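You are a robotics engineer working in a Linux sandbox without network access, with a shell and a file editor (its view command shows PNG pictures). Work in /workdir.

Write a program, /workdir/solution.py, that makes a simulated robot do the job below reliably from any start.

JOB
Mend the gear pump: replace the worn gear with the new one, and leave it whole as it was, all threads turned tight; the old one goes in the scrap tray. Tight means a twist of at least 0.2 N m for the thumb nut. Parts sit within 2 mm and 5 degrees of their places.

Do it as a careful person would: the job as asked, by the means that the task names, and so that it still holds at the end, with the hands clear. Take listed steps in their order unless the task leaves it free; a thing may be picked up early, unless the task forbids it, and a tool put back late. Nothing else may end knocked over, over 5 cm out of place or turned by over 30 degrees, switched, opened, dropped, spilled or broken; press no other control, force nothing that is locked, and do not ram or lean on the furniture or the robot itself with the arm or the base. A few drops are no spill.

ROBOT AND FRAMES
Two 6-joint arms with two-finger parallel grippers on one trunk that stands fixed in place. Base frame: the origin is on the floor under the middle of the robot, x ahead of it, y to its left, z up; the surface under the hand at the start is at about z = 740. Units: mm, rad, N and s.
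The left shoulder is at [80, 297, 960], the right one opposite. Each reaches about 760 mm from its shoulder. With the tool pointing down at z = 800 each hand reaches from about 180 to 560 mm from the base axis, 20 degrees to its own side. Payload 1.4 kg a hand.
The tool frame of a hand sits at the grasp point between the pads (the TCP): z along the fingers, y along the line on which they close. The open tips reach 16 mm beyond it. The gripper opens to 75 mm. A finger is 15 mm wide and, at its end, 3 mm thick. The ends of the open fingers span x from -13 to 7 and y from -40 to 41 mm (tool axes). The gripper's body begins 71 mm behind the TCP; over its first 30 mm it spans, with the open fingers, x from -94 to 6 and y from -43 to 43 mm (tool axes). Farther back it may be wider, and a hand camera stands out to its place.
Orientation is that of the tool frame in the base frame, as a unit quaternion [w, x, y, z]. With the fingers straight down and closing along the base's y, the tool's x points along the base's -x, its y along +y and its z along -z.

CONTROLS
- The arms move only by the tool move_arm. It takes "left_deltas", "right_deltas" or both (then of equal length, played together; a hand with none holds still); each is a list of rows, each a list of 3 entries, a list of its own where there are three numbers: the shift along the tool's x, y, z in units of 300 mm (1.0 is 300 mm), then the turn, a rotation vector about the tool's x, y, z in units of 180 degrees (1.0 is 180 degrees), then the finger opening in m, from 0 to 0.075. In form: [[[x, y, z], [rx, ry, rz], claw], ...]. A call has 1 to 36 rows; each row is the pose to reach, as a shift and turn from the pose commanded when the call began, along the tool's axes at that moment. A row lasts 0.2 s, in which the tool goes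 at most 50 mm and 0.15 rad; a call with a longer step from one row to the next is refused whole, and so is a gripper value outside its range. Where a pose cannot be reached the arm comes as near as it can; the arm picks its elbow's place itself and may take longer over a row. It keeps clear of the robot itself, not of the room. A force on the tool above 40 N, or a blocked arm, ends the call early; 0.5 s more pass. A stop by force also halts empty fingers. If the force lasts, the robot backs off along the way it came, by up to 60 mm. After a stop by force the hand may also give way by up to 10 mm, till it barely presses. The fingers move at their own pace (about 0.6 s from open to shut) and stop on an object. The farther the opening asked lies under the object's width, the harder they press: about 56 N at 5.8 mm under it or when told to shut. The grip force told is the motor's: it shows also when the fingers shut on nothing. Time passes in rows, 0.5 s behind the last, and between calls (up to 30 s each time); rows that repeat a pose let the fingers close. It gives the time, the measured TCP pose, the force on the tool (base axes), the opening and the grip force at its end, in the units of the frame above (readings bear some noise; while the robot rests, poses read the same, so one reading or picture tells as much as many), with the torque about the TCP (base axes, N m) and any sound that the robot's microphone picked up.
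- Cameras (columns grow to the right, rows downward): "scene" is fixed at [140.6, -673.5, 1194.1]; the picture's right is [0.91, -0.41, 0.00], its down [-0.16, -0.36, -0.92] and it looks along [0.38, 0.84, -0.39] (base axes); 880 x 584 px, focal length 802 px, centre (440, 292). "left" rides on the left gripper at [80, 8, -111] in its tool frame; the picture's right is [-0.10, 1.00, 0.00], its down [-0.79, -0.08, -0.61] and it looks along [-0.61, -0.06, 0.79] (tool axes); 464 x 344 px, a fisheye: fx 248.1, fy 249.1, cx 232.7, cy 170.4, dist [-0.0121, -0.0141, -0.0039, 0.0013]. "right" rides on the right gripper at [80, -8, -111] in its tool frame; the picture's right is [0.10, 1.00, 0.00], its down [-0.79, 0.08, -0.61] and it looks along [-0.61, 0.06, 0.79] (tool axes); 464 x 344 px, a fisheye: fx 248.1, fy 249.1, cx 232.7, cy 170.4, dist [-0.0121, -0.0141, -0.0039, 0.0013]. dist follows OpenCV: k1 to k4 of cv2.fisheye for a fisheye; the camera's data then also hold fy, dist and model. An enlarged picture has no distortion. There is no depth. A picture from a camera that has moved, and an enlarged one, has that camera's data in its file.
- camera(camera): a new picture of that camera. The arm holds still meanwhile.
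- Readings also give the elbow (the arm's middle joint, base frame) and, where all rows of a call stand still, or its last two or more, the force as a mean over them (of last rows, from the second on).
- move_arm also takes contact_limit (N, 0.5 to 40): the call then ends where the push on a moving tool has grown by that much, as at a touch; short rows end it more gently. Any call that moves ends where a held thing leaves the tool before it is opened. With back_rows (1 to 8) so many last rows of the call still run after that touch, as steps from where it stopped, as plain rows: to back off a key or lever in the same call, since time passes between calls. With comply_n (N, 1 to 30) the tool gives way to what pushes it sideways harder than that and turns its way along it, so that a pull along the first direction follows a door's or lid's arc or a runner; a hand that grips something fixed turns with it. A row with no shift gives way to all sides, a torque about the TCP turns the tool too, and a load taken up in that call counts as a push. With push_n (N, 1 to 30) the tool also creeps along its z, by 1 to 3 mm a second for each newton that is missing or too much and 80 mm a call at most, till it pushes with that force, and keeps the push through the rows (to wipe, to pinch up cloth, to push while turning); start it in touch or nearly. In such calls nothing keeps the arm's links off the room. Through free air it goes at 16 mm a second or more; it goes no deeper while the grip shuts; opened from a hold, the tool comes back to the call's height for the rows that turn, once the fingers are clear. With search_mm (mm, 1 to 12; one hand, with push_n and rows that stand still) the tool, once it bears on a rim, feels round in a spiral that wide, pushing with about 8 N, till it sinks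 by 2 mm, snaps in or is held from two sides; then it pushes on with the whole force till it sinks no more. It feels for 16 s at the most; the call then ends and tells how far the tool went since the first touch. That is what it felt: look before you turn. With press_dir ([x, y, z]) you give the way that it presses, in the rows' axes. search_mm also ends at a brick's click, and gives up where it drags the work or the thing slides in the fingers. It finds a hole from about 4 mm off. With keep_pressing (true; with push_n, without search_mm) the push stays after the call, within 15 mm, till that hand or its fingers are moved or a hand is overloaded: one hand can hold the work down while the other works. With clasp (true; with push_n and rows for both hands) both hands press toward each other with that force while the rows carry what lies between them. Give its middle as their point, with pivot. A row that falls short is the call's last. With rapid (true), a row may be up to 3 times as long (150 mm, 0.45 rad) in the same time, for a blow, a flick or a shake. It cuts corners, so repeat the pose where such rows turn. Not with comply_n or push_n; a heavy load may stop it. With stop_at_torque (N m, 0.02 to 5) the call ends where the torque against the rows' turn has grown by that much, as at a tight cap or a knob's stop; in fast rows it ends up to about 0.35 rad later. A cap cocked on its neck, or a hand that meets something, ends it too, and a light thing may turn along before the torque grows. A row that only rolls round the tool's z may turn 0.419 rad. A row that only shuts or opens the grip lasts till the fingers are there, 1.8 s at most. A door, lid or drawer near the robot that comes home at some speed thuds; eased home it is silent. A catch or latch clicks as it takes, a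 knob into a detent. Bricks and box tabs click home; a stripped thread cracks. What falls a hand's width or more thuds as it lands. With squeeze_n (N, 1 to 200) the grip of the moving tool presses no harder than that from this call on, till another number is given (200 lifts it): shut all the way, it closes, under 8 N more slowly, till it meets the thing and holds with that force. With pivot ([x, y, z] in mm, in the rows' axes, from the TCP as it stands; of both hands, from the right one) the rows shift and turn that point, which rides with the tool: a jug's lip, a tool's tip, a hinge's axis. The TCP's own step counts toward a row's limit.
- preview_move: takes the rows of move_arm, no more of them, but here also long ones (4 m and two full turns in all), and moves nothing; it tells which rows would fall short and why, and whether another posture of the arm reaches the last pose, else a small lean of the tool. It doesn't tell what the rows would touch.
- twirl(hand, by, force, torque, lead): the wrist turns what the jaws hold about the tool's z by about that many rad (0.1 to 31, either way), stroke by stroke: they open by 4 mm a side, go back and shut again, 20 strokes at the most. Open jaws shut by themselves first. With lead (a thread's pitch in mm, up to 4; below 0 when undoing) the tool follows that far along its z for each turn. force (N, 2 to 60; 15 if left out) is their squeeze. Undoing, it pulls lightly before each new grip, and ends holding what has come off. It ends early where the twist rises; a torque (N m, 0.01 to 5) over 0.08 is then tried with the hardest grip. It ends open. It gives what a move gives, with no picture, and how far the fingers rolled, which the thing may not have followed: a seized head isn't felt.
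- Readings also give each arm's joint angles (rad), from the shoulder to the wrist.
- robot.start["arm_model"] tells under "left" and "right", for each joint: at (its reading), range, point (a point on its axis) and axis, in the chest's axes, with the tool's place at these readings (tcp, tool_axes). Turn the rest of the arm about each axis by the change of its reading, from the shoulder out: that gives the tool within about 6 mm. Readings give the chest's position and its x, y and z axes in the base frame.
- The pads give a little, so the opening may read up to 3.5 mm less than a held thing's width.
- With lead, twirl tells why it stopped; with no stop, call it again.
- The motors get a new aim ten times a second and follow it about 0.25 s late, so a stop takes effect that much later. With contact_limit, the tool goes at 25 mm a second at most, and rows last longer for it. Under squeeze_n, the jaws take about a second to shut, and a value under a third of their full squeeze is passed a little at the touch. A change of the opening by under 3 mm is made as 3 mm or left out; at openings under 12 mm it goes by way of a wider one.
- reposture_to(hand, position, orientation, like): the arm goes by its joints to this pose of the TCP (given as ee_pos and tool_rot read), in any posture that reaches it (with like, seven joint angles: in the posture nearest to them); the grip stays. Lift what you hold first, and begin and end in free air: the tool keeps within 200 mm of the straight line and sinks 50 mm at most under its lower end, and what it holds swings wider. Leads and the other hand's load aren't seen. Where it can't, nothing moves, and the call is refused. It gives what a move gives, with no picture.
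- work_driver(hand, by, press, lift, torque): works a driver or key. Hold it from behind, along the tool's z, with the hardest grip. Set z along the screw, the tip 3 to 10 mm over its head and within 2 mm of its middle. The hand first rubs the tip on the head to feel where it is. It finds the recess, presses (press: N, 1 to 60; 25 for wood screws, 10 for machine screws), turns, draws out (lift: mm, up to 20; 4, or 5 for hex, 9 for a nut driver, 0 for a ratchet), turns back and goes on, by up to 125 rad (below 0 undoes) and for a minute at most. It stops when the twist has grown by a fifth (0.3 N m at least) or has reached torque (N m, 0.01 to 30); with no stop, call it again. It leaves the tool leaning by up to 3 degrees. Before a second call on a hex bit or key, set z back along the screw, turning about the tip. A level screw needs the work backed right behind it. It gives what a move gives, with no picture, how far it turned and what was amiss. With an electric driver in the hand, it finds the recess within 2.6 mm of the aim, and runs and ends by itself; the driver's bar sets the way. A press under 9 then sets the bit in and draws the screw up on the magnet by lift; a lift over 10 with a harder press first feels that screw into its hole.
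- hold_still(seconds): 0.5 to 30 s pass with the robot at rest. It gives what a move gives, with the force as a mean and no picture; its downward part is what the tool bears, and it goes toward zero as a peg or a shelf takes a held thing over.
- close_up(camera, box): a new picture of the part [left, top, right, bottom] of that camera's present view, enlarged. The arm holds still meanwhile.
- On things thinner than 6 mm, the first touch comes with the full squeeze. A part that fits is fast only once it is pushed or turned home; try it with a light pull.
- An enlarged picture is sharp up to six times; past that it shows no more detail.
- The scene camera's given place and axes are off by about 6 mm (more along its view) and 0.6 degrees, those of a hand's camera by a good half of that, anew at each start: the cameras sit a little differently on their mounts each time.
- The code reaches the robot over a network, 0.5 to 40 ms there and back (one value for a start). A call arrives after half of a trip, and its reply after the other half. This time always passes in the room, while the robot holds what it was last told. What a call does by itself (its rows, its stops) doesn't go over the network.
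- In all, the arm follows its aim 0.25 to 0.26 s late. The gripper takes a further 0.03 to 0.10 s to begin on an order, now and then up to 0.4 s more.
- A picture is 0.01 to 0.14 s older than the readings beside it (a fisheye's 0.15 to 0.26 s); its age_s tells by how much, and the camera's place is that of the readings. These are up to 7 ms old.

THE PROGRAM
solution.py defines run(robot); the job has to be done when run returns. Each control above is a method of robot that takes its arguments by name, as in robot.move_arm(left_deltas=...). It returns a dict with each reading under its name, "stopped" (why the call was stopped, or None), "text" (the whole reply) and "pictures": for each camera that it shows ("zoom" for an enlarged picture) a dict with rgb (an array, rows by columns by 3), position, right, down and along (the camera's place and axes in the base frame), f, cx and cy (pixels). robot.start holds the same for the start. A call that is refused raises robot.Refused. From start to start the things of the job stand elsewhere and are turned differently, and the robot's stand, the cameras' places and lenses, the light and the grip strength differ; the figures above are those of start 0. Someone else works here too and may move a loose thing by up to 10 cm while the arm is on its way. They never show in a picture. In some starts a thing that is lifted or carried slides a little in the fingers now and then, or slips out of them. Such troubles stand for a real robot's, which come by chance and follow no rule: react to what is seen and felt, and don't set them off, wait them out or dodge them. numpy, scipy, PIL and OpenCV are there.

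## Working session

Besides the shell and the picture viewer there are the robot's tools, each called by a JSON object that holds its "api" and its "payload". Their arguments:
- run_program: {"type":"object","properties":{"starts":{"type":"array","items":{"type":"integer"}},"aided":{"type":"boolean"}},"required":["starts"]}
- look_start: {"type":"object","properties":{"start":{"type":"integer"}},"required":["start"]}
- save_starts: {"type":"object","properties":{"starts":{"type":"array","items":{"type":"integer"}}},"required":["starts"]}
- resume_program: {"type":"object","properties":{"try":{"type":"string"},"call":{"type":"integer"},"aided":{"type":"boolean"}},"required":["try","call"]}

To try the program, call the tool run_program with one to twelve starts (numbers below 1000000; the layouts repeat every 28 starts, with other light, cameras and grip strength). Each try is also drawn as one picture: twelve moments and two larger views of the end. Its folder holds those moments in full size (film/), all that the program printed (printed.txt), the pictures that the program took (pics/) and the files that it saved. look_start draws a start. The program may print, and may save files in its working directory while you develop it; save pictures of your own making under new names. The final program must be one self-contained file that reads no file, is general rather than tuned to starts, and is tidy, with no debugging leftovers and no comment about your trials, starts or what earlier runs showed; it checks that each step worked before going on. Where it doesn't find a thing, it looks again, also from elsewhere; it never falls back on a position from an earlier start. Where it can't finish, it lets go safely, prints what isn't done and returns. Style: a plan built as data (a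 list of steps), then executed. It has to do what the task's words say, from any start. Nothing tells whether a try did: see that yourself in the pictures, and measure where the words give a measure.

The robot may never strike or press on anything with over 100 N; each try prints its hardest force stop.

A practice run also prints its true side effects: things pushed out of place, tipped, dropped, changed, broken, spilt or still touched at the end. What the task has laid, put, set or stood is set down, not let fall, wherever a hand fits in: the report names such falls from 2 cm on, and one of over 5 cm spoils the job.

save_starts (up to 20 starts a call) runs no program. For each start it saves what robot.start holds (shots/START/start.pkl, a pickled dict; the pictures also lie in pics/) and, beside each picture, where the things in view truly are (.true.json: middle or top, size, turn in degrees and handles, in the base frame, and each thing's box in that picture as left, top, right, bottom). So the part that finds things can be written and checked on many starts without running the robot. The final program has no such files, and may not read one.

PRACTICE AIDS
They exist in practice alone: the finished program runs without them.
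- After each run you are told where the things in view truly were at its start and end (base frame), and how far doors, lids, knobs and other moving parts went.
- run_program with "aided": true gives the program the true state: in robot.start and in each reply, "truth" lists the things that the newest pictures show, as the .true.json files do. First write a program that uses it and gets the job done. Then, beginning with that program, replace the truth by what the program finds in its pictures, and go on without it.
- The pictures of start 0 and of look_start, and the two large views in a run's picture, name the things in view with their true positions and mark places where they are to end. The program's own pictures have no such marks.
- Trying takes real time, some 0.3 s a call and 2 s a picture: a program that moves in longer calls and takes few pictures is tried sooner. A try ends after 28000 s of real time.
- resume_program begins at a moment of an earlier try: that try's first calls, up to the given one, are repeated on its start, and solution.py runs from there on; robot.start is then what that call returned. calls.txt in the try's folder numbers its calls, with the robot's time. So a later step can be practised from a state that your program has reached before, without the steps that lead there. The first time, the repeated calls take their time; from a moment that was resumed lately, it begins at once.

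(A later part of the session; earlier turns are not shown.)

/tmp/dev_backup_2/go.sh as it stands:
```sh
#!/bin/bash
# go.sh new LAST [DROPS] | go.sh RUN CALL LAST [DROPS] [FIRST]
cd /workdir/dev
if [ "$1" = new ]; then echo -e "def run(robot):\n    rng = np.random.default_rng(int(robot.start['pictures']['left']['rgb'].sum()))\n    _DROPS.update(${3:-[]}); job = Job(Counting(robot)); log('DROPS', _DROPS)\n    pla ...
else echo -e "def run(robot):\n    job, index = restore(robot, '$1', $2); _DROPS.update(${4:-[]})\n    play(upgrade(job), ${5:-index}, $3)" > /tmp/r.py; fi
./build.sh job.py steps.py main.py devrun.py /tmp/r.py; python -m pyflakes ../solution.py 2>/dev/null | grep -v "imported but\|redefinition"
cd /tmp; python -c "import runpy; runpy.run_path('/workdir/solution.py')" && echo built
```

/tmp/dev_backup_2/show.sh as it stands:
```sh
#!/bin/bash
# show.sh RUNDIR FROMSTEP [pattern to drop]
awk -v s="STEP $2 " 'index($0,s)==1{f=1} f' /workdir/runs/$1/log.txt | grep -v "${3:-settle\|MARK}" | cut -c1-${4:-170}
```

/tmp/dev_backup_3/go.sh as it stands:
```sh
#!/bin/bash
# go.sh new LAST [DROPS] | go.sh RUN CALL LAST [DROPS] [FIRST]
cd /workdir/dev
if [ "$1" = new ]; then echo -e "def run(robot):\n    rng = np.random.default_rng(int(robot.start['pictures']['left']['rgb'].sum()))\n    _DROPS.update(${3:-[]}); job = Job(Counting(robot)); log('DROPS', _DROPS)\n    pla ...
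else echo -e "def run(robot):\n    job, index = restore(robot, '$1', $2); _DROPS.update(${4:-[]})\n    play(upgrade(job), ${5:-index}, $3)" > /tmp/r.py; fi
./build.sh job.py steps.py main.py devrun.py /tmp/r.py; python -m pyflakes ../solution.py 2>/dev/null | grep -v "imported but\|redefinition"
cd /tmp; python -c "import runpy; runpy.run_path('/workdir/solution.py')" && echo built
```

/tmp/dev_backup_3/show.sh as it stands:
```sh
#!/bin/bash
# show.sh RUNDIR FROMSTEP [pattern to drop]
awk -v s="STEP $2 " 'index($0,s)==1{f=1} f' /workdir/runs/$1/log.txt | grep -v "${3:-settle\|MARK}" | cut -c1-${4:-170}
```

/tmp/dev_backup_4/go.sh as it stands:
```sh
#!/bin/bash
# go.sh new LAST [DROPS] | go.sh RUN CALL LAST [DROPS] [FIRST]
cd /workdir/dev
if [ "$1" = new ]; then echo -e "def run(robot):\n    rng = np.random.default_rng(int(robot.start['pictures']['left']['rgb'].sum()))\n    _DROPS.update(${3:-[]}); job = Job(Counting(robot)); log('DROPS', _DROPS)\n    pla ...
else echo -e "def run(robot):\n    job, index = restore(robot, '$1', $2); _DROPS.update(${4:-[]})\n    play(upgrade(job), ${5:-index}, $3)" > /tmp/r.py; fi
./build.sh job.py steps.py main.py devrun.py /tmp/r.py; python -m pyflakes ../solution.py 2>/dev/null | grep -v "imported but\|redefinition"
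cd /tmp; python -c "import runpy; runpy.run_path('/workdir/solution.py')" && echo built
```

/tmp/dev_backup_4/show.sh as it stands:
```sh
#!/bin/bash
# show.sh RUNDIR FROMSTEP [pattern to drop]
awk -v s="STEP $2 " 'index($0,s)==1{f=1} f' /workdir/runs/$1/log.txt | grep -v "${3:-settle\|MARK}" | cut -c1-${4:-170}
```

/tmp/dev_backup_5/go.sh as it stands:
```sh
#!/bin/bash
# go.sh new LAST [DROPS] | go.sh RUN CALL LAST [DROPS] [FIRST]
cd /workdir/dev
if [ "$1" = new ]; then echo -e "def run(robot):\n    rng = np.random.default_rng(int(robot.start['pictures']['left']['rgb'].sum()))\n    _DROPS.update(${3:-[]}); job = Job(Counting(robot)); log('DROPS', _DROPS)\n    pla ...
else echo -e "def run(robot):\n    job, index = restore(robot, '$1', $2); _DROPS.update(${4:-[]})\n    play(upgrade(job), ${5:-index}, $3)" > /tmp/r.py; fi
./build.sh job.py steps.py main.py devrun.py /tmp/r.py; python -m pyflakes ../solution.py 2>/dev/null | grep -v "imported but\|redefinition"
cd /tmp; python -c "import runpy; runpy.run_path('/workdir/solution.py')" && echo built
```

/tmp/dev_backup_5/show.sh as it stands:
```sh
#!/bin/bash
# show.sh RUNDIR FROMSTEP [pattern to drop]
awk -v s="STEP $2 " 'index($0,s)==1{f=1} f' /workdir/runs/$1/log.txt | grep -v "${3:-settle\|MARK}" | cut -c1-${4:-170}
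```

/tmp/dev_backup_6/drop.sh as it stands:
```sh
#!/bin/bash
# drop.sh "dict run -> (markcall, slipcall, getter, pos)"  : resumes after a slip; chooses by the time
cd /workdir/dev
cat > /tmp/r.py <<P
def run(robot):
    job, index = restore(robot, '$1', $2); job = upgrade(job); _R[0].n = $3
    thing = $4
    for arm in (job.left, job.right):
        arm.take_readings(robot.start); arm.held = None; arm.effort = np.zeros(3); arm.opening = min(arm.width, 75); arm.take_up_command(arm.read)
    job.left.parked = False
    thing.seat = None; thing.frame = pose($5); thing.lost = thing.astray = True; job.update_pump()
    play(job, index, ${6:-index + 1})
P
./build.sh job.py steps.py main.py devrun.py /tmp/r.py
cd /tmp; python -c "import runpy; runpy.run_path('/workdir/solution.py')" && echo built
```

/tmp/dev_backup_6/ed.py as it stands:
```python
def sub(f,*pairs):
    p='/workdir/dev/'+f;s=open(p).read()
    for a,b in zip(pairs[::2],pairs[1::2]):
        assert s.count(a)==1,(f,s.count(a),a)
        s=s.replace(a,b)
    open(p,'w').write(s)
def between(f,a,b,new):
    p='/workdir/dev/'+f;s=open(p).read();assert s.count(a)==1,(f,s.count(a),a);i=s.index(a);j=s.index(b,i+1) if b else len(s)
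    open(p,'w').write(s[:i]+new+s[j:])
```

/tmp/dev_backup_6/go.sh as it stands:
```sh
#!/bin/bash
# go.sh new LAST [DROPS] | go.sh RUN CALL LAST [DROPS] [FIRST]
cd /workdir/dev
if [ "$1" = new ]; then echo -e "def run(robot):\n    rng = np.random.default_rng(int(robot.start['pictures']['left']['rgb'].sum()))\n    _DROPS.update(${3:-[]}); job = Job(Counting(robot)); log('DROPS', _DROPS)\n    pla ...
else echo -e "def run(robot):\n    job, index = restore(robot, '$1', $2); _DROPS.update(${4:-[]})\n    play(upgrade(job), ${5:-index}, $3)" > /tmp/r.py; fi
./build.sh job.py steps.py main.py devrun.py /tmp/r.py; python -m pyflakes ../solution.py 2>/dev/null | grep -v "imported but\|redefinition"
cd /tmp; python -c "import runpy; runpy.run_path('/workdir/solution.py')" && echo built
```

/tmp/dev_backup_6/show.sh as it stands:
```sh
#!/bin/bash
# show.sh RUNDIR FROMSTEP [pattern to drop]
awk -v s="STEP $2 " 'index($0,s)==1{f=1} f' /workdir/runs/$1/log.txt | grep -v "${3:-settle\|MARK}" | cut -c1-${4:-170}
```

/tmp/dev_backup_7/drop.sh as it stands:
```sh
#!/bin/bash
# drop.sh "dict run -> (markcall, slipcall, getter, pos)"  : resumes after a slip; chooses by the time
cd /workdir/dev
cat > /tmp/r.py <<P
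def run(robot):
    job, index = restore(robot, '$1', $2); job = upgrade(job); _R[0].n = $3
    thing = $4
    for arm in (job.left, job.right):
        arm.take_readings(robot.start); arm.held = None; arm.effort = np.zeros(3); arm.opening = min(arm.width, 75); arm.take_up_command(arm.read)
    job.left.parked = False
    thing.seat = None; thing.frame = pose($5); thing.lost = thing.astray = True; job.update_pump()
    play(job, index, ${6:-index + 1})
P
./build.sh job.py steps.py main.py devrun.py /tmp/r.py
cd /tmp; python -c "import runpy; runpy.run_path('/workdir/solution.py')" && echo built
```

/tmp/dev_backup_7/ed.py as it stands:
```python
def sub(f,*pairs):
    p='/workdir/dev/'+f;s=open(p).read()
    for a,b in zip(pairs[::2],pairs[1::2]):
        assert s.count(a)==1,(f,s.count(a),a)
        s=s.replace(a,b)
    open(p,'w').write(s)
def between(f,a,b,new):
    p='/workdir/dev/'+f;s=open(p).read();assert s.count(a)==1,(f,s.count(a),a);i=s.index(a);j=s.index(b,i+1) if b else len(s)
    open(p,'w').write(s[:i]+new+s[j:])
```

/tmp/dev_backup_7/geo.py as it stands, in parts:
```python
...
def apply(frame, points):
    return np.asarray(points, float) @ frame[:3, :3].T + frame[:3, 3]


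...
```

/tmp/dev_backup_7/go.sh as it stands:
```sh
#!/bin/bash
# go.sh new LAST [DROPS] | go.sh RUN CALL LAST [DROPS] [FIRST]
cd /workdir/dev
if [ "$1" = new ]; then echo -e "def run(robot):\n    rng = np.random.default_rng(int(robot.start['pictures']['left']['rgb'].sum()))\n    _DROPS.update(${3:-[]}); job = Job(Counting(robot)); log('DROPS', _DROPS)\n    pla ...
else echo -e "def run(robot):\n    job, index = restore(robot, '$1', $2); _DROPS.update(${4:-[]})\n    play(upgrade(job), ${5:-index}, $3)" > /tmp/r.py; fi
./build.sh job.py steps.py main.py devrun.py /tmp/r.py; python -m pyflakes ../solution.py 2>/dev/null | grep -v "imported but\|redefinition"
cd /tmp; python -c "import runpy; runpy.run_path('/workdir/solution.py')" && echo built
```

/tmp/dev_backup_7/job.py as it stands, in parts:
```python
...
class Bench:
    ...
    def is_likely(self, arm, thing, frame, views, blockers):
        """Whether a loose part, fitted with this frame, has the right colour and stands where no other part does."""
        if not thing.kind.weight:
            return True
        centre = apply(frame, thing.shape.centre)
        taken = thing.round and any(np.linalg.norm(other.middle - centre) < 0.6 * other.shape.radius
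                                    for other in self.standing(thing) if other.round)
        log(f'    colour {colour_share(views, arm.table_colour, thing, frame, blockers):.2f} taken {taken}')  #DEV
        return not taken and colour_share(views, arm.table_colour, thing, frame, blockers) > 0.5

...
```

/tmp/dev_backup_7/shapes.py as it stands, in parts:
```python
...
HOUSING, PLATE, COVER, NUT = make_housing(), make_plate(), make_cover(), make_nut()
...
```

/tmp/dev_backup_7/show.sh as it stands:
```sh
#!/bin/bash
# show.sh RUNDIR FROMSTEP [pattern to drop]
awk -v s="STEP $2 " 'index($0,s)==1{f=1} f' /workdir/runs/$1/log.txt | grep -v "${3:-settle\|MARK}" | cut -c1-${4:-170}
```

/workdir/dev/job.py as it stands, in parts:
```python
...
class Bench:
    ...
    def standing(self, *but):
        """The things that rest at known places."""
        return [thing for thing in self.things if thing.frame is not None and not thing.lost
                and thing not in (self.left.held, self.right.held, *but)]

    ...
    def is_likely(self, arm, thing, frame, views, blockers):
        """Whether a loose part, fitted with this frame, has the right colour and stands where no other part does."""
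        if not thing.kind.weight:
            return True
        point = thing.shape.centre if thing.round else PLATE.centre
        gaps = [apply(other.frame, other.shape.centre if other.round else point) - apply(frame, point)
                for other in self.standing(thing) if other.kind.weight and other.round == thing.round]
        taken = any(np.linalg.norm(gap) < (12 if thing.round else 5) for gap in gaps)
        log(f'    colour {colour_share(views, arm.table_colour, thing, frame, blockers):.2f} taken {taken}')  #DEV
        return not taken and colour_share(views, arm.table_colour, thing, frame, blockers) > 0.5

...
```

View /tmp/m.png

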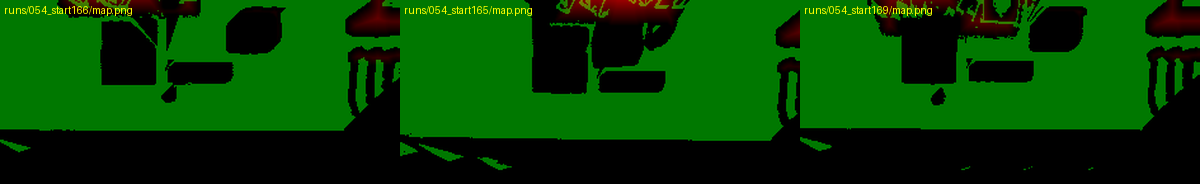

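```bash
cd /workdir/dev; python - <<'E'
from ed import *
sub('job.py','''        point = thing.shape.centre if thing.round else PLATE.centre
        gaps = [apply(other.frame, other.shape.centre if other.round else point) - apply(frame, point)
                for other in self.standing(thing) if other.kind.weight and other.round == thing.round]
        taken = any(np.linalg.norm(gap) < (12 if thing.round else 5) for gap in gaps)
''','''        centre = apply(frame, thing.shape.centre)
        taken = any(np.linalg.norm(other.middle - centre) < (0.6 * other.shape.radius if thing.round else 8)
                    for other in self.standing(thing) if other.kind.weight and other.round == thing.round)
''')
E
grep "MARK" ../runs/054_start166/log.txt | tail -2; ./drop.sh 054_start166 295 315 job.cover "[493.85,405.62,800.76]" 10
```

```text
MARK call 238 t 591.5 next step 7
MARK call 295 t 755.2 next step 8
built
```

{"api": "resume_program", "payload": {"try": "054_start166", "call": 315}}

```text
start 166: the program ran to its end; ended at 911 s after 86 calls; force stops 0; side effects: none; picture: runs/055_start166/film.png
truly, at the start (base frame, mm): new gear middle [449.0, 104.0, 768.0], turned 80.0 degrees; beige wear plate middle [538.0, 230.0, 786.0], turned -90.0 degrees; pump cover middle [538.0, 230.0, 801.0], turned -90.0 degrees; thumb nut middle [511.0, 276.0, 810.0], turned -90.0 degrees; thumb nut middle [565.0, 276.0, 810.0], turned -90.0 degrees; thumb nut middle [511.0, 184.0, 810.0], turned -90.0 degrees; thumb nut middle [565.0, 184.0, 810.0], turned -90.0 degrees; scrap top [638.0, -150.0, 744.0], turned -90.0 degrees; gear holder middle [518.0, 10.0, 749.0], turned -90.0 degrees
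truly, at the end (base frame, mm): steel gear middle [538.0, 248.0, 778.0], turned -90.0 degrees; new gear middle [449.0, 104.0, 768.0], turned 80.0 degrees; beige wear plate middle [406.0, -16.0, 744.0], turned -45.0 degrees; pump cover middle [518.0, 543.0, 751.0], turned 25.0 degrees; thumb nut middle [413.0, 325.0, 752.0], turned -161.0 degrees; thumb nut middle [463.0, 443.0, 752.0], turned -52.0 degrees; thumb nut middle [548.0, 384.0, 751.0], turned -65.0 degrees; thumb nut middle [466.0, 373.0, 752.0], turned 31.0 degrees; worn gear middle [538.0, 212.0, 778.0], turned -75.0 degrees; scrap top [638.0, -150.0, 744.0], turned -90.0 degrees; gear holder middle [518.0, 10.0, 749.0], turned -90.0 degrees; scrap tray middle [638.0, -150.0, 754.0], turned -90.0 degrees; green lead middle [459.0, -488.0, 743.0]; green plug middle [577.0, -462.0, 747.0], turned -90.0 degrees; green plug middle [577.0, -514.0, 747.0], turned -90.0 degrees; yellow plug middle [574.0, -566.0, 747.0], turned -90.0 degrees
```

```bash
cd /workdir/dev; ./show.sh 055_start166 8 'settle\|sight\|lifted\|colour\|MARK\|slide' 170 | head -40
```

```text
STEP 8 take off the cover call 317 t 783.1
  look cover False 0.31 284/283 at [703.5  398.35 762.32] tilt 177 yaw -158
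  look cover False 0.31 241/285 at [704.59 308.95 761.29] tilt 176 yaw 144
  look cover False 0.33 210/264 at [702.66 101.25 763.55] tilt 176 yaw 155
  fallen cover 0.50 1552 at [503.84 367.59 762.84] tilt 15
  relay cover by left to [508. 552. 740.] 0 cost 2.50 [-48.41  30.  ] (18.5, 26, 8.5, False, 0, 0, 9, 0) goal pitch 30.0
  look cover True 0.62 344/360 at [501.51 368.09 754.82] tilt 15 yaw 41
  look cover True 0.61 339/359 at [502.24 367.39 754.57] tilt 16 yaw 41
  closed on cover w 25.7 F [1.  0.1 1.2] [0.03 0.2  0.03]
  held cover 0.62 293 moved [ 3.3 -0.   5.1  0.3 -0.6  0.1] tilt 0.9 w 25.7
  down [ 0.3  1.4  1.8  0.3 -0.1  0.2] [3.7 2.  4.2]
  look cover True 0.67 368/367 at [507.57 551.64 740.77] tilt 1 yaw 116
STEP 9 take off the wear plate call 371 t 872.7
  relay wear plate by left to [400. -16. 740.] 0 cost 1.67 [-89.21  15.  ] (5.5, 56, 3.5, False, 0, 0, 20, 0) goal pitch 15.0
  closed on wear plate w 54.9 F [ 2.7 -0.4  0.3] [0.01 0.14 0.03]
  held wear plate 0.73 287 moved [-0.5 -0.   0.3  0.1 -0.   0.1] tilt 0.7 w 54.9
  down [ 0.3 -1.7  1.3 -0.5 -0.5 -0. ] [-4.  5.  3.]
  look wear plate True 0.84 331/331 at [402.08 -16.97 742.5 ] tilt 1 yaw 46
```

```bash
cd /workdir/dev; rm -rf /tmp/dev_backup_8; cp -r /workdir/dev /tmp/dev_backup_8; ./go.sh new 25 "{s: int(rng.integers(1, 30 if s >= 12 else 9)) for s in (3,4,5,6,7,8,9,11,12,13,14,15,16,17,18,19) if rng.random() < (0.4 if s in (8,9,13,14,15) else 0.12)}"
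```

```text
built
```

{"api": "run_program", "payload": {"starts": [172,173,174,175,176,177,178,179,180,181]}}

```text
start 172: the program ran to its end; ended at 3240 s after 2230 calls; force stops 0; side effects: none; picture: runs/056_start172/film.png
truly, at the start (base frame, mm): new gear middle [446.0, -186.0, 768.0], turned -23.0 degrees; beige wear plate middle [538.0, 130.0, 786.0], turned -90.0 degrees; pump cover middle [538.0, 130.0, 801.0], turned -90.0 degrees; thumb nut middle [511.0, 176.0, 810.0], turned -90.0 degrees; thumb nut middle [565.0, 176.0, 810.0], turned -90.0 degrees; thumb nut middle [511.0, 84.0, 810.0], turned -90.0 degrees; thumb nut middle [565.0, 84.0, 810.0], turned -90.0 degrees; scrap top [638.0, -250.0, 744.0], turned -90.0 degrees; gear holder middle [518.0, -90.0, 749.0], turned -90.0 degrees
truly, at the end (base frame, mm): steel gear middle [538.0, 148.0, 778.0], turned -91.0 degrees; new gear middle [538.0, 112.0, 778.0], turned 17.0 degrees; beige wear plate middle [538.0, 130.0, 786.0], turned -90.0 degrees; pump cover middle [538.0, 130.0, 801.0], turned -90.0 degrees; thumb nut middle [511.0, 176.0, 810.0], turned -22.0 degrees; thumb nut middle [565.0, 176.0, 810.0], turned -104.0 degrees; thumb nut middle [511.0, 84.0, 810.0], turned -8.0 degrees; thumb nut middle [565.0, 84.0, 810.0], turned -70.0 degrees; worn gear middle [635.0, -252.0, 772.0], turned -135.0 degrees; scrap top [638.0, -250.0, 744.0], turned -90.0 degrees; green lead middle [458.0, -588.0, 743.0]; green plug middle [577.0, -562.0, 747.0], turned -90.0 degrees
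While trying to take off thumb nut 3: the fingers missed the thumb nut.
While trying to take off thumb nut 3: the left arm stopped in row 16 (left hand): the arm was blocked; the commanded pose is now the measured one.
While trying to take off the wear plate: the wear plate slipped out of the fingers.
While trying to take off the wear plate: the wear plate was not seen where it had been.
While trying to put the cover back: the cover slipped out of the fingers.
While trying to put the cover back: the left arm stopped in row 1 (left hand): the arm was blocked; the commanded pose is now the measured one.
While trying to put the cover back: the cover does not go into its place.
While trying to screw on thumb nut 4: the fingers missed the thumb nut.

start 173: the program ran to its end; ended at 2392 s after 1368 calls; force stops 0; side effects: none; picture: runs/056_start173/film.png
truly, at the start (base frame, mm): new gear middle [453.0, -130.0, 768.0], turned 123.0 degrees; beige wear plate middle [538.0, 130.0, 786.0], turned -90.0 degrees; pump cover middle [538.0, 130.0, 801.0], turned -90.0 degrees; thumb nut middle [511.0, 176.0, 810.0], turned -90.0 degrees; thumb nut middle [565.0, 176.0, 810.0], turned -90.0 degrees; thumb nut middle [511.0, 84.0, 810.0], turned -90.0 degrees; thumb nut middle [565.0, 84.0, 810.0], turned -90.0 degrees; scrap top [617.0, -112.0, 744.0], turned -101.0 degrees; gear holder middle [518.0, -90.0, 749.0], turned -90.0 degrees; scrap tray middle [617.0, -112.0, 754.0], turned -101.0 degrees
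truly, at the end (base frame, mm): beige wear plate middle [538.0, 130.0, 786.0], turned -90.0 degrees; pump cover middle [538.0, 129.0, 801.0], turned -90.0 degrees; thumb nut middle [511.0, 176.0, 810.0], turned -121.0 degrees; thumb nut middle [565.0, 176.0, 810.0], turned 50.0 degrees; thumb nut middle [511.0, 84.0, 810.0], turned 57.0 degrees; thumb nut middle [565.0, 84.0, 810.0], turned -67.0 degrees; worn gear middle [615.0, -113.0, 772.0], turned -118.0 degrees; scrap top [617.0, -112.0, 744.0], turned -101.0 degrees; green lead middle [458.0, -588.0, 743.0]; green plug middle [577.0, -562.0, 747.0], turned -90.0 degrees; green plug middle [577.0, -614.0, 747.0], turned -90.0 degrees; gear holder middle [518.0, -90.0, 749.0], turned -90.0 degrees
While trying to take off thumb nut 3: the thumb nut slipped out of the fingers.
While trying to screw on thumb nut 1: the thumb nut slipped out of the fingers.

start 174: the program ran to its end; ended at 2079 s after 1067 calls; force stops 0; side effects: none; picture: runs/056_start174/film.png
truly, at the start (base frame, mm): new gear middle [555.0, 65.0, 768.0], turned 100.0 degrees; beige wear plate middle [438.0, 180.0, 786.0], turned -90.0 degrees; pump cover middle [438.0, 180.0, 801.0], turned -90.0 degrees; thumb nut middle [411.0, 226.0, 810.0], turned -90.0 degrees; thumb nut middle [465.0, 226.0, 810.0], turned -90.0 degrees; thumb nut middle [411.0, 134.0, 810.0], turned -90.0 degrees; thumb nut middle [465.0, 134.0, 810.0], turned -90.0 degrees; scrap top [538.0, -200.0, 744.0], turned -90.0 degrees; gear holder middle [418.0, -40.0, 749.0], turned -90.0 degrees; scrap tray middle [538.0, -200.0, 754.0], turned -90.0 degrees
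truly, at the end (base frame, mm): steel gear middle [438.0, 198.0, 778.0], turned -90.0 degrees; new gear middle [438.0, 162.0, 778.0], turned 104.0 degrees; beige wear plate middle [438.0, 180.0, 786.0], turned -90.0 degrees; pump cover middle [438.0, 180.0, 801.0], turned -90.0 degrees; thumb nut middle [411.0, 226.0, 810.0], turned -88.0 degrees; thumb nut middle [465.0, 226.0, 810.0], turned -82.0 degrees; thumb nut middle [411.0, 134.0, 810.0], turned -83.0 degrees; thumb nut middle [465.0, 134.0, 810.0], turned 13.0 degrees; worn gear middle [538.0, -200.0, 772.0], turned -134.0 degrees; scrap top [538.0, -200.0, 744.0], turned -90.0 degrees; green lead middle [358.0, -538.0, 743.0]; green plug middle [477.0, -512.0, 747.0], turned -90.0 degrees; green plug middle [477.0, -564.0, 747.0], turned -90.0 degrees; yellow plug middle [474.0, -616.0, 747.0], turned -90.0 degrees; scrap tray middle [538.0, -200.0, 754.0], turned -90.0 degrees; gear holder middle [418.0, -40.0, 749.0], turned -90.0 degrees
While trying to take off thumb nut 2: the thumb nut slipped out of the fingers.
While trying to fit the new gear: the new gear slipped out of the fingers.

start 175: the program ran to its end; ended at 3586 s after 2295 calls; force stops 0; side effects: gp worn gear on the floor; picture: runs/056_start175/film.png
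truly, at the start (base frame, mm): new gear middle [288.0, 190.0, 759.0], turned 2.0 degrees; beige wear plate middle [438.0, 280.0, 786.0], turned -90.0 degrees; pump cover middle [438.0, 280.0, 801.0], turned -90.0 degrees; thumb nut middle [411.0, 326.0, 810.0], turned -90.0 degrees; thumb nut middle [465.0, 326.0, 810.0], turned -90.0 degrees; thumb nut middle [411.0, 234.0, 810.0], turned -90.0 degrees; thumb nut middle [465.0, 234.0, 810.0], turned -90.0 degrees; scrap top [538.0, -100.0, 744.0], turned -90.0 degrees; gear holder middle [368.0, 74.0, 749.0], turned -89.0 degrees; scrap tray middle [538.0, -100.0, 754.0], turned -90.0 degrees; leaflet middle [650.0, 286.0, 873.0], turned -82.0 degrees
truly, at the end (base frame, mm): steel gear middle [438.0, 298.0, 778.0], turned -90.0 degrees; new gear middle [440.0, 503.0, 768.0], turned 146.0 degrees; beige wear plate middle [329.0, -104.0, 744.0], turned -60.0 degrees; pump cover middle [500.0, 92.0, 751.0], turned -30.0 degrees; thumb nut middle [363.0, 497.0, 752.0], turned -142.0 degrees; thumb nut middle [370.0, 426.0, 752.0], turned -147.0 degrees; thumb nut middle [456.0, 423.0, 752.0], turned 75.0 degrees; thumb nut middle [385.0, 565.0, 752.0], turned -126.0 degrees; scrap top [538.0, -100.0, 744.0], turned -90.0 degrees; leaflet middle [650.0, 286.0, 873.0], turned -82.0 degrees; green lead middle [359.0, -438.0, 743.0]; gear holder middle [370.0, 66.0, 749.0], turned -90.0 degrees; green plug middle [477.0, -412.0, 747.0], turned -90.0 degrees; green plug middle [477.0, -464.0, 747.0], turned -90.0 degrees; yellow plug middle [474.0, -516.0, 747.0], turned -90.0 degrees; scrap tray middle [538.0, -100.0, 754.0], turned -90.0 degrees
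While trying to stand the new gear up within reach: the fingers missed the new gear.
While trying to stand the new gear up within reach: the new gear slipped out of the fingers.
While trying to take out the worn gear: the worn gear slipped out of the fingers.
While trying to take out the worn gear: the worn gear was not found.
While trying to take out the worn gear: the worn gear was not found.
While trying to take out the worn gear: the worn gear was not found.
While trying to take out the worn gear: the worn gear was not found.
While trying to take out the worn gear: the worn gear was not found.
While trying to take out the worn gear: the worn gear was not found.
While trying to take out the worn gear: the worn gear was not found.
FAILED at 11

start 176: the program ran to its end; ended at 2306 s after 1185 calls; force stops 0; side effects: none; picture: runs/056_start176/film.png
truly, at the start (base frame, mm): new gear middle [267.0, 235.0, 768.0], turned -164.0 degrees; beige wear plate middle [388.0, 180.0, 786.0], turned -90.0 degrees; pump cover middle [388.0, 180.0, 801.0], turned -90.0 degrees; thumb nut middle [361.0, 226.0, 810.0], turned -90.0 degrees; thumb nut middle [415.0, 226.0, 810.0], turned -90.0 degrees; thumb nut middle [361.0, 134.0, 810.0], turned -90.0 degrees; thumb nut middle [415.0, 134.0, 810.0], turned -90.0 degrees; scrap top [488.0, -200.0, 744.0], turned -90.0 degrees; gear holder middle [368.0, -40.0, 749.0], turned -90.0 degrees; scrap tray middle [488.0, -200.0, 754.0], turned -90.0 degrees; leaflet middle [608.0, 106.0, 873.0], turned -92.0 degrees
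truly, at the end (base frame, mm): new gear middle [388.0, 162.0, 778.0], turned -73.0 degrees; beige wear plate middle [388.0, 180.0, 786.0], turned -90.0 degrees; pump cover middle [388.0, 180.0, 801.0], turned -90.0 degrees; thumb nut middle [361.0, 226.0, 810.0], turned -100.0 degrees; thumb nut middle [415.0, 226.0, 810.0], turned 165.0 degrees; thumb nut middle [361.0, 134.0, 810.0], turned -101.0 degrees; thumb nut middle [415.0, 134.0, 810.0], turned -81.0 degrees; worn gear middle [492.0, -203.0, 772.0], turned -136.0 degrees; scrap top [488.0, -200.0, 744.0], turned -90.0 degrees; green lead middle [309.0, -538.0, 743.0]; green plug middle [427.0, -512.0, 747.0], turned -90.0 degrees; green plug middle [427.0, -564.0, 747.0], turned -90.0 degrees; yellow plug middle [424.0, -616.0, 747.0], turned -90.0 degrees; scrap tray middle [488.0, -200.0, 754.0], turned -90.0 degrees; gear holder middle [368.0, -40.0, 749.0], turned -90.0 degrees
While trying to take off thumb nut 1: the thumb nut slipped out of the fingers.
While trying to take off the cover: the cover slipped out of the fingers.
While trying to take off the wear plate: the wear plate slipped out of the fingers.
While trying to put the worn gear in the scrap tray: the worn gear slipped out of the fingers.
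While trying to fit the new gear: the new gear slipped out of the fingers.

start 177: the program ran to its end; ended at 2376 s after 1289 calls; force stops 0; side effects: none; picture: runs/056_start177/film.png
truly, at the start (base frame, mm): new gear middle [384.0, -228.0, 768.0], turned 108.0 degrees; beige wear plate middle [488.0, 80.0, 786.0], turned -90.0 degrees; pump cover middle [488.0, 80.0, 801.0], turned -90.0 degrees; thumb nut middle [461.0, 126.0, 810.0], turned -90.0 degrees; thumb nut middle [515.0, 126.0, 810.0], turned -90.0 degrees; thumb nut middle [461.0, 34.0, 810.0], turned -90.0 degrees; thumb nut middle [515.0, 34.0, 810.0], turned -90.0 degrees; scrap top [575.0, -135.0, 744.0], turned 91.0 degrees; gear holder middle [468.0, -140.0, 749.0], turned -90.0 degrees; scrap tray middle [575.0, -135.0, 754.0], turned 91.0 degrees
truly, at the end (base frame, mm): new gear middle [488.0, 62.0, 778.0], turned 105.0 degrees; beige wear plate middle [488.0, 80.0, 786.0], turned -90.0 degrees; pump cover middle [488.0, 80.0, 801.0], turned -90.0 degrees; thumb nut middle [461.0, 126.0, 810.0], turned -102.0 degrees; thumb nut middle [515.0, 126.0, 810.0], turned 36.0 degrees; thumb nut middle [461.0, 34.0, 810.0], turned 172.0 degrees; thumb nut middle [515.0, 34.0, 810.0], turned -93.0 degrees; worn gear middle [575.0, -136.0, 772.0], turned -105.0 degrees; scrap top [575.0, -135.0, 744.0], turned 91.0 degrees; green lead middle [409.0, -638.0, 743.0]; gear holder middle [468.0, -140.0, 749.0], turned -90.0 degrees; green plug middle [527.0, -612.0, 747.0], turned -90.0 degrees; green plug middle [527.0, -664.0, 747.0], turned -90.0 degrees
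While trying to stand the new gear up within reach: the new gear slipped out of the fingers.
While trying to take off thumb nut 3: the thumb nut slipped out of the fingers.

start 178: the program ran to its end; ended at 2406 s after 1290 calls; force stops 0; side effects: none; picture: runs/056_start178/film.png
truly, at the start (base frame, mm): new gear middle [525.0, -28.0, 759.0], turned 147.0 degrees; beige wear plate middle [538.0, 180.0, 786.0], turned -90.0 degrees; pump cover middle [538.0, 180.0, 801.0], turned -90.0 degrees; thumb nut middle [511.0, 226.0, 810.0], turned -90.0 degrees; thumb nut middle [565.0, 226.0, 810.0], turned -90.0 degrees; thumb nut middle [511.0, 134.0, 810.0], turned -90.0 degrees; thumb nut middle [565.0, 134.0, 810.0], turned -90.0 degrees; scrap top [638.0, -200.0, 744.0], turned -90.0 degrees; gear holder middle [443.0, -11.0, 749.0], turned -92.0 degrees
truly, at the end (base frame, mm): steel gear middle [538.0, 198.0, 778.0], turned -91.0 degrees; new gear middle [538.0, 162.0, 778.0], turned 76.0 degrees; beige wear plate middle [538.0, 180.0, 786.0], turned -90.0 degrees; pump cover middle [539.0, 180.0, 801.0], turned -90.0 degrees; thumb nut middle [511.0, 226.0, 810.0], turned -114.0 degrees; thumb nut middle [565.0, 226.0, 810.0], turned -63.0 degrees; thumb nut middle [511.0, 134.0, 810.0], turned -99.0 degrees; thumb nut middle [565.0, 134.0, 810.0], turned -74.0 degrees; worn gear middle [637.0, -201.0, 772.0], turned -117.0 degrees; scrap top [638.0, -200.0, 744.0], turned -90.0 degrees; green lead middle [458.0, -538.0, 743.0]; green plug middle [577.0, -512.0, 747.0], turned -90.0 degrees; green plug middle [577.0, -564.0, 747.0], turned -90.0 degrees; yellow plug middle [574.0, -616.0, 747.0], turned -90.0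 degrees
While trying to take off the wear plate: the wear plate did not come up.
While trying to take off the wear plate: the wear plate slipped out of the fingers.
While trying to put the wear plate back: the wear plate was not seen where it had been.

start 179: the program ran to its end; ended at 2574 s after 1385 calls; force stops 0; side effects: none; picture: runs/056_start179/film.png
truly, at the start (base frame, mm): new gear middle [639.0, 52.0, 768.0], turned 165.0 degrees; beige wear plate middle [538.0, 230.0, 786.0], turned -90.0 degrees; pump cover middle [538.0, 230.0, 801.0], turned -90.0 degrees; thumb nut middle [511.0, 276.0, 810.0], turned -90.0 degrees; thumb nut middle [565.0, 276.0, 810.0], turned -90.0 degrees; thumb nut middle [511.0, 184.0, 810.0], turned -90.0 degrees; thumb nut middle [565.0, 184.0, 810.0], turned -90.0 degrees; scrap top [638.0, -150.0, 744.0], turned -90.0 degrees; gear holder middle [518.0, 10.0, 749.0], turned -90.0 degrees; scrap tray middle [638.0, -150.0, 754.0], turned -90.0 degrees
truly, at the end (base frame, mm): steel gear middle [538.0, 248.0, 778.0], turned -91.0 degrees; new gear middle [538.0, 212.0, 778.0], turned 166.0 degrees; beige wear plate middle [538.0, 230.0, 786.0], turned -90.0 degrees; pump cover middle [538.0, 230.0, 801.0], turned -90.0 degrees; thumb nut middle [511.0, 276.0, 810.0], turned -107.0 degrees; thumb nut middle [565.0, 276.0, 810.0], turned 47.0 degrees; thumb nut middle [511.0, 184.0, 810.0], turned -122.0 degrees; thumb nut middle [565.0, 184.0, 810.0], turned -76.0 degrees; green lead middle [459.0, -488.0, 743.0]; green plug middle [577.0, -462.0, 747.0], turned -90.0 degrees; green plug middle [577.0, -514.0, 747.0], turned -90.0 degrees; yellow plug middle [574.0, -566.0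, 747.0], turned -90.0 degrees
While trying to take off the cover: the cover slipped out of the fingers.
While trying to take off the wear plate: the wear plate slipped out of the fingers.
While trying to put the worn gear in the scrap tray: the worn gear slipped out of the fingers.
While trying to put the worn gear in the scrap tray: the worn gear was not seen where it had been.
While trying to put the wear plate back: the wear plate slipped out of the fingers.

start 180: the program ran to its end; ended at 2023 s after 1027 calls; force stops 0; side effects: none; picture: runs/056_start180/film.png
truly, at the start (base frame, mm): new gear middle [405.0, -205.0, 768.0], turned -75.0 degrees; beige wear plate middle [488.0, 180.0, 786.0], turned -90.0 degrees; pump cover middle [488.0, 180.0, 801.0], turned -90.0 degrees; thumb nut middle [461.0, 226.0, 810.0], turned -90.0 degrees; thumb nut middle [515.0, 226.0, 810.0], turned -90.0 degrees; thumb nut middle [461.0, 134.0, 810.0], turned -90.0 degrees; thumb nut middle [515.0, 134.0, 810.0], turned -90.0 degrees; scrap top [588.0, -200.0, 744.0], turned -90.0 degrees; gear holder middle [468.0, -40.0, 749.0], turned -90.0 degrees; leaflet middle [678.0, 134.0, 873.0], turned -89.0 degrees; scrap tray middle [588.0, -200.0, 754.0], turned -90.0 degrees
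truly, at the end (base frame, mm): new gear middle [488.0, 162.0, 778.0], turned -15.0 degrees; beige wear plate middle [488.0, 180.0, 786.0], turned -90.0 degrees; pump cover middle [488.0, 180.0, 801.0], turned -90.0 degrees; thumb nut middle [461.0, 226.0, 810.0], turned -87.0 degrees; thumb nut middle [515.0, 226.0, 810.0], turned -100.0 degrees; thumb nut middle [461.0, 134.0, 810.0], turned -84.0 degrees; thumb nut middle [515.0, 134.0, 810.0], turned -102.0 degrees; worn gear middle [587.0, -199.0, 772.0], turned -135.0 degrees; scrap top [588.0, -200.0, 744.0], turned -90.0 degrees; green lead middle [408.0, -538.0, 743.0]; green plug middle [527.0, -512.0, 747.0], turned -90.0 degrees; green plug middle [527.0, -564.0, 747.0], turned -90.0 degrees; yellow plug middle [524.0, -616.0, 747.0], turned -90.0 degrees; scrap tray middle [588.0, -200.0, 754.0], turned -90.0 degrees; gear holder middle [468.0, -40.0, 749.0], turned -90.0 degrees

start 181: the program ran to its end; ended at 2867 s after 1655 calls; force stops 0; side effects: none; picture: runs/056_start181/film.png
truly, at the start (base frame, mm): new gear middle [423.0, 179.0, 759.0], turned 15.0 degrees; beige wear plate middle [538.0, 230.0, 786.0], turned -90.0 degrees; pump cover middle [538.0, 230.0, 801.0], turned -90.0 degrees; thumb nut middle [511.0, 276.0, 810.0], turned -90.0 degrees; thumb nut middle [565.0, 276.0, 810.0], turned -90.0 degrees; thumb nut middle [511.0, 184.0, 810.0], turned -90.0 degrees; thumb nut middle [565.0, 184.0, 810.0], turned -90.0 degrees; scrap top [638.0, -150.0, 744.0], turned -90.0 degrees; gear holder middle [406.0, 27.0, 749.0], turned -98.0 degrees
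truly, at the end (base frame, mm): beige wear plate middle [538.0, 229.0, 786.0], turned -90.0 degrees; pump cover middle [538.0, 229.0, 801.0], turned -90.0 degrees; thumb nut middle [511.0, 276.0, 810.0], turned -108.0 degrees; thumb nut middle [565.0, 276.0, 810.0], turned 23.0 degrees; thumb nut middle [511.0, 184.0, 810.0], turned -89.0 degrees; thumb nut middle [565.0, 184.0, 810.0], turned -69.0 degrees; worn gear middle [638.0, -150.0, 772.0], turned -119.0 degrees; scrap top [638.0, -150.0, 744.0], turned -90.0 degrees; green lead middle [459.0, -488.0, 743.0]; green plug middle [577.0, -462.0, 747.0], turned -90.0 degrees; green plug middle [577.0, -514.0, 747.0], turned -90.0 degrees; yellow plug middle [574.0, -566.0, 747.0], turned -90.0 degrees; gear holder middle [406.0, 27.0, 749.0], turned -98.0 degrees
While trying to take off thumb nut 1: the thumb nut slipped out of the fingers.
While trying to take off the cover: the cover slipped out of the fingers.
While trying to take off the cover: the fingers missed the cover.
While trying to put the wear plate back: the wear plate slipped out of the fingers.
While trying to screw on thumb nut 1: neither arm can bring the thumb nut to its place.
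```

```bash
cd /workdir; dev/show.sh 056_start179 12 'settle\|sight\|lifted\|colour\|MARK\|slide\|held' 150 | awk '/^STEP 13/{exit} {print}'; echo; dev/show.sh 056_start172 6 'sight\|colour\|MARK\|slide\|held' 230 | awk '/^STEP 7/{exit} {print}' | grep -v "look thumb nut False" | head -60
```

```text
STEP 12 put the worn gear in the scrap tray call 491 t 1043.7
  look scrap tray True 0.70 332/331 at [ 648.59 -148.89  752.67] tilt 2 yaw 88
  direct worn gear cost 2.01 [15.01 35.  ]
  look worn gear True 0.74 280/278 at [ 404.74 -114.95  740.38] tilt 2 yaw -31
  look worn gear True 0.71 279/280 at [ 404.14 -115.49  740.16] tilt 2 yaw -31
  closed on worn gear w 11.2 F [-2.1 -0.8  0.9] [0.03 0.   0.03]
   SLIP worn gear at [ 577.36 -130.18  799.39] since 8.4 from [ 404.14 -115.49  740.16] call 521
TROUBLE the worn gear slipped out of the fingers
  look worn gear True 0.59 280/280 at [ 545.96 -154.02  772.05] tilt 122 yaw -29
  fallen worn gear 0.34 1053 at [ 558.21 -170.71  760.87] tilt 121
  fallen worn gear 0.48 1056 at [ 558.33 -170.67  760.21] tilt 122
  relay worn gear by left to [536. 564. 740.] 123 cost 3.82 [-46.75  45.  ] (5, 12, 3, False, 0, 0, 20, 0) goal pitch 44.0
  look worn gear False 0.20 261/267 at [ 540.69 -158.33  770.62] tilt 116 yaw 2
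TROUBLE the worn gear was not seen where it had been
  look scrap tray True 0.68 332/332 at [ 649.55 -148.38  752.81] tilt 2 yaw 88
  look worn gear True 0.60 292/292 at [ 554.51 -153.87  772.12] tilt 121 yaw -29
  fallen worn gear 0.33 1046 at [ 564.51 -170.56  758.74] tilt 120
  fallen worn gear 0.45 1046 at [ 563.07 -170.61  759.57] tilt 121
  relay worn gear by right to [ 468. -196.  740.] 90 cost 4.24 [-47.27  15.  ] (21, 41, 3, False, 0, 0, 9, 0) goal pitch 46.0
  look worn gear True 0.65 268/267 at [ 548.25 -154.73  772.65] tilt 122 yaw 29
  look worn gear True 0.69 271/269 at [ 548.19 -154.69  772.38] tilt 122 yaw 29
  closed on worn gear w 39.6 F [-2.7 -0.8  1.2] [ 0.07 -0.03 -0.01]
  down [-0.9 -0.4 -2.7 -0.1  0.2 -0.1] [ 0.7 -0.1  1. ]
  look worn gear True 0.59 273/277 at [ 439.28 -202.71  758.08] tilt 90 yaw 84
  direct worn gear cost inf [0. 0.]
  relay worn gear by right to [ 468. -196.  740.] 38 cost 2.49 [ 10.03 -10.  ] (21, 41, 10, False, 0, 0, 20, 0) goal pitch 42.0
  look worn gear True 0.62 223/222 at [ 433.29 -204.63  757.06] tilt 90 yaw 86
  look worn gear True 0.63 219/219 at [ 434.04 -203.61  757.23] tilt 90 yaw 86
  closed on worn gear w 40.0 F [2.3 1.  1. ] [-0.01  0.06 -0.01]
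  down [-4.7 -0.8 -4.2 -0.4  1.  -0.1] [1.1 0.4 1.3]
  look worn gear True 0.62 292/296 at [ 443.07 -203.56  741.97] tilt 38 yaw 83
  direct worn gear cost inf [0. 0.]
  relay worn gear by right to [ 468. -196.  740.] 0 cost 1.80 [ 9.97 -5.  ] (46, 12, 11, False, 0, 0, 20, 0) goal pitch 33.0
  look worn gear True 0.58 279/279 at [ 438.12 -204.91  740.41] tilt 38 yaw 84
  look worn gear True 0.57 283/283 at [ 438.7  -204.42  740.37] tilt 38 yaw 84
  closed on worn gear w 11.2 F [-3.7 -0.7  0.1] [-0.04 -0.03  0.02]
  down [-2.1  0.  -1.4 -0.2  0.6 -0.1] [2.4 0.3 3. ]
  look worn gear True 0.67 280/280 at [ 462.55 -200.22  740.64] tilt 2 yaw 84
  direct worn gear cost 1.98 [15.01 35.  ]
  look worn gear True 0.73 283/284 at [ 467.25 -198.14  740.03] tilt 1 yaw 84
  look worn gear True 0.72 282/282 at [ 466.92 -198.04  738.92] tilt 1 yaw 84
  closed on worn gear w 11.3 F [2.1 1.5 2.7] [-0.03  0.16  0.03]
  down [-0.8  0.1 -1.8 -0.1 -0.   0. ] [-6.1 -1.5 -0.6]
  look worn gear True 0.71 281/281 at [ 635.2  -147.1   743.83] tilt 2 yaw 84

STEP 6 take off thumb nut 3 call 252 t 488.4
sweep [ 20.   -95.09  44.91]
    settle 2 False [-2.5 -1.3 -9.6  0.1  0.8 -0.4] trim [ -8.9  -0.5 -20.1   0.8   2.9  -0.2]
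    settle 1 False [ -4.   -0.7 -21.3   0.3   1.5  -0.2] trim [ -1.8  -1.8 -16.4   0.2   1.2  -0.7]
    settle 1 False [ -9.4  -0.1 -27.7   0.8   2.9  -0.3] trim [ -5.9  -1.5 -20.9   0.6   2.2  -0.6]
  closed on thumb nut w 0.0 F [ 2.2  1.1 10.3] [ 0.02 -0.03 -0.02]
TROUBLE the fingers missed the thumb nut
sweep [ 15.   -85.11  34.89]
    settle 2 True [ 1.1 -1.   1.7 -0.1 -0.1  0.1] trim [-0.8 -1.2 -0.9  0.2  0.1 -0.3]
    settle 1 True [-1.4  0.4  0.9 -0.1 -0.   0.1] trim [ 1.5 -2.1 -3.2  0.2  0.1 -0.2]
    settle 5 True [ 0.4  0.4  0.3 -0.2 -0.3  0. ] trim [ 0.4 -2.6  1.2  0.1 -0.1 -0.3]
  closed on thumb nut w 24.6 F [ 0.   0.4 -0.4] [-0.02  0.24  0.01]
  stroke z 58.3 rose -0.5 [-2.1  0.6 -1.3 -0.2  0.7 -0.6] [ 1.2 -0.8  0.7] [-0.11  0.1  -0.03]
    settle 0 True [ 0.6  1.8 -1.7 -0.2  0.3 -0. ] trim [ 0.4 -2.6  1.2  0.1 -0.1 -0.3]
  closed on thumb nut w 24.6 F [ 0.9 -1.8  0.2] [0.09 0.1  0.03]
  stroke z 58.7 rose 0.2 [ 0.8  2.5  0.8  0.6 -0.3 -0.6] [-0.9  1.3  0.1] [ 0.12  0.15 -0.05]
    settle 0 True [-0.8  2.5 -2.2 -0.1  0.6  0.1] trim [ 0.4 -2.6  1.2  0.1 -0.1 -0.3]
  closed on thumb nut w 24.6 F [ 0.  -0.3  0.3] [ 0.   -0.03  0.03]
  stroke z 59.0 rose -0.5 [ 1.4  2.8  1.6  0.9 -0.3 -0.4] [ 4.2 -2.2  2.1] [ 0.19  0.2  -0.03]
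    settle 2 True [-0.  -0.1  0.1 -0.3 -0.1  0. ] trim [ 1.3 -0.1  1.2 -0.1 -0.  -0.4]
  closed on thumb nut w 24.6 F [ 0.7 -0.9  0.1] [0.1  0.22 0.03]
  stroke z 59.3 rose -0.6 [-0.6  2.4 -1.7 -0.   0.4 -0.8] [-0.3  0.4 -0.4] [ 0.28  0.17 -0.01]
    settle 0 True [-0.4 -1.3 -1.3 -0.1  0.2  0.3] trim [ 1.3 -0.1  1.2 -0.1 -0.  -0.4]
  closed on thumb nut w 24.4 F [-1.  -0.5  0. ] [ 0.08  0.08 -0.01]
  stroke z 59.7 rose -0.6 [-1.2  1.8  0.9 -0.   0.4 -0.9] [-2.3  2.   1.4] [ 0.13  0.17 -0.03]
    settle 1 True [ 1.7 -0.3  2.2 -0.2 -0.5  0.2] trim [-0.7  0.8 -1.1 -0.   0.5 -0.2]
  closed on thumb nut w 24.4 F [-1.3 -0.7  0.4] [ 0.07 -0.22  0.02]
  stroke z 60.0 rose -0.5 [-2.   1.9 -3.5 -0.3  0.7 -0.8] [ 1.7 -0.5  1.7] [ 0.09  0.09 -0.06]
    settle 0 True [ 1.5 -0.8 -0.2 -0.3 -0.1  0.2] trim [-0.7  0.8 -1.1 -0.   0.5 -0.2]
  closed on thumb nut w 24.1 F [-2.2  1.3  0. ] [ 0.04 -0.07  0.03]
  stroke z 60.3 rose -0.2 [-1.7  1.6 -0.5 -0.2  0.7 -0.3] [ 4.1 -2.2  1.5] [-0.1   0.07 -0.05]
    settle 0 True [ 1.1 -0.6 -1.   0.1 -0.2 -0.1] trim [-0.7  0.8 -1.1 -0.   0.5 -0.2]
  closed on thumb nut w 24.1 F [10.6 -4.3  0.8] [0.06 0.01 0.04]
  stroke z 60.7 rose -0.9 [-1.3  1.6  0.5 -0.1  0.8 -0.5] [ 8.8 -4.2  2.6] [ 0.03  0.23 -0.04]
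    settle 0 True [-1.   0.3 -0.7  0.  -0.1  0.3] trim [-0.7  0.8 -1.1 -0.   0.5 -0.2]
  closed on thumb nut w 24.4 F [-0.3 -0.2 -0.7] [0.  0.1 0. ]
  stroke z 61.0 rose -0.9 [-1.   2.9 -4.1 -0.3  0.9 -0.5] [-5.6  3.5 -0.4] [ 0.1   0.2  -0.05]
    settle 1 True [ 2.2 -1.4  1.4 -0.  -0.6 -0.1] trim [-1.7  0.1 -3.  -0.1  0.7 -0.3]
  closed on thumb nut w 24.4 F [-1.1  0.   0.9] [ 0.03  0.05 -0.01]
  stroke z 61.3 rose -0.6 [-2.1  1.2 -2.9 -0.4  0.8 -0.3] [-1.6  1.8  1. ] [-0.05  0.13 -0.05]
    settle 1 True [ 1.1 -0.4  1.5  0.2 -0.6  0.2] trim [-0.5 -0.8 -0.9 -0.3  0.4 -0.4]
  closed on thumb nut w 24.4 F [-0.1 -0.1 -0.4] [ 0.02 -0.03  0.01]
  stroke z 61.6 rose -0.1 [-0.4  1.4 -1.9 -0.3  0.5 -0.8] [ 2.8 -0.1 -3. ] [ 0.12  0.31 -0.02]
    settle 3 True [ 1.9 -1.   2.  -0.1 -0.3  0.3] trim [ 0.8 -1.   3.  -0.1 -0.3 -0.2]
  closed on thumb nut w 24.4 F [-2.4  1.4 -0.4] [-0.04 -0.02 -0.04]
  stroke z 62.0 rose 0.0 [-1.3  1.1 -1.9 -0.1  0.6 -0.6] [ 5.2 -2.1 -1.7] [ 0.04  0.25 -0.02]
    settle 1 True [ 1.1 -1.5 -0.8 -0.1 -0.  -0. ] trim [-1.1 -0.6 -0.2  0.   0.3 -0.4]
  closed on thumb nut w 24.4 F [-4.2  1.6  0.3] [ 0.04  0.05 -0.03]
  stroke z 62.3 rose -0.0 [-0.5  0.9  0.1 -0.   0.5 -0.5] [ 0.4  0.4 -2.2] [-0.01  0.26 -0.05]
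    settle 2 True [-0.5  0.2  0.6 -0.1 -0.   0.1] trim [ 1.  -0.5  1.5 -0.4  0.1 -0.1]
  closed on thumb nut w 24.4 F [ 2.8 -2.4  0.1] [0.07 0.03 0.03]
  stroke z 62.6 rose -0.1 [ 0.4  1.8 -1.  -0.1  0.6 -0.2] [ 8.8 -3.8 -1.6] [-0.02  0.15 -0.06]
    settle 2 True [-1.8 -0.9 -0.7  0.  -0.1 -0. ] trim [ 1.1  0.3  0.8 -0.  -0.1 -0.2]
  closed on thumb nut w 24.1 F [ 2.9 -1.6  1. ] [ 0.01  0.05 -0.03]
  stroke z 63.0 rose -0.7 [-1.   0.9 -0.4 -0.1  0.9 -0.6] [ 6.7 -2.3 -2.4] [-0.07  0.19 -0.01]
    settle 1 True [-0.6 -0.9 -1.2 -0.2  0.2  0.3] trim [-1.   0.4 -2.4  0.   0.5 -0.1]
  closed on thumb nut w 24.1 F [ 0.5 -0.1 -0.1] [ 0.04 -0.01  0.  ]
  stroke z 63.3 rose -4.4 [-3.9  3.3 -4.   0.4  1.7 -0.4] [-1.4  0.9 -1.2] [-0.17  0.07 -0.02]
    settle 0 True [ 0.1 -0.2  1.4  0.   0.  -0.2] trim [-1.   0.4 -2.4  0.   0.5 -0.1]
  closed on thumb nut w 24.4 F [ 2.4 -1.1  0.7] [0.07 0.02 0.01]
```

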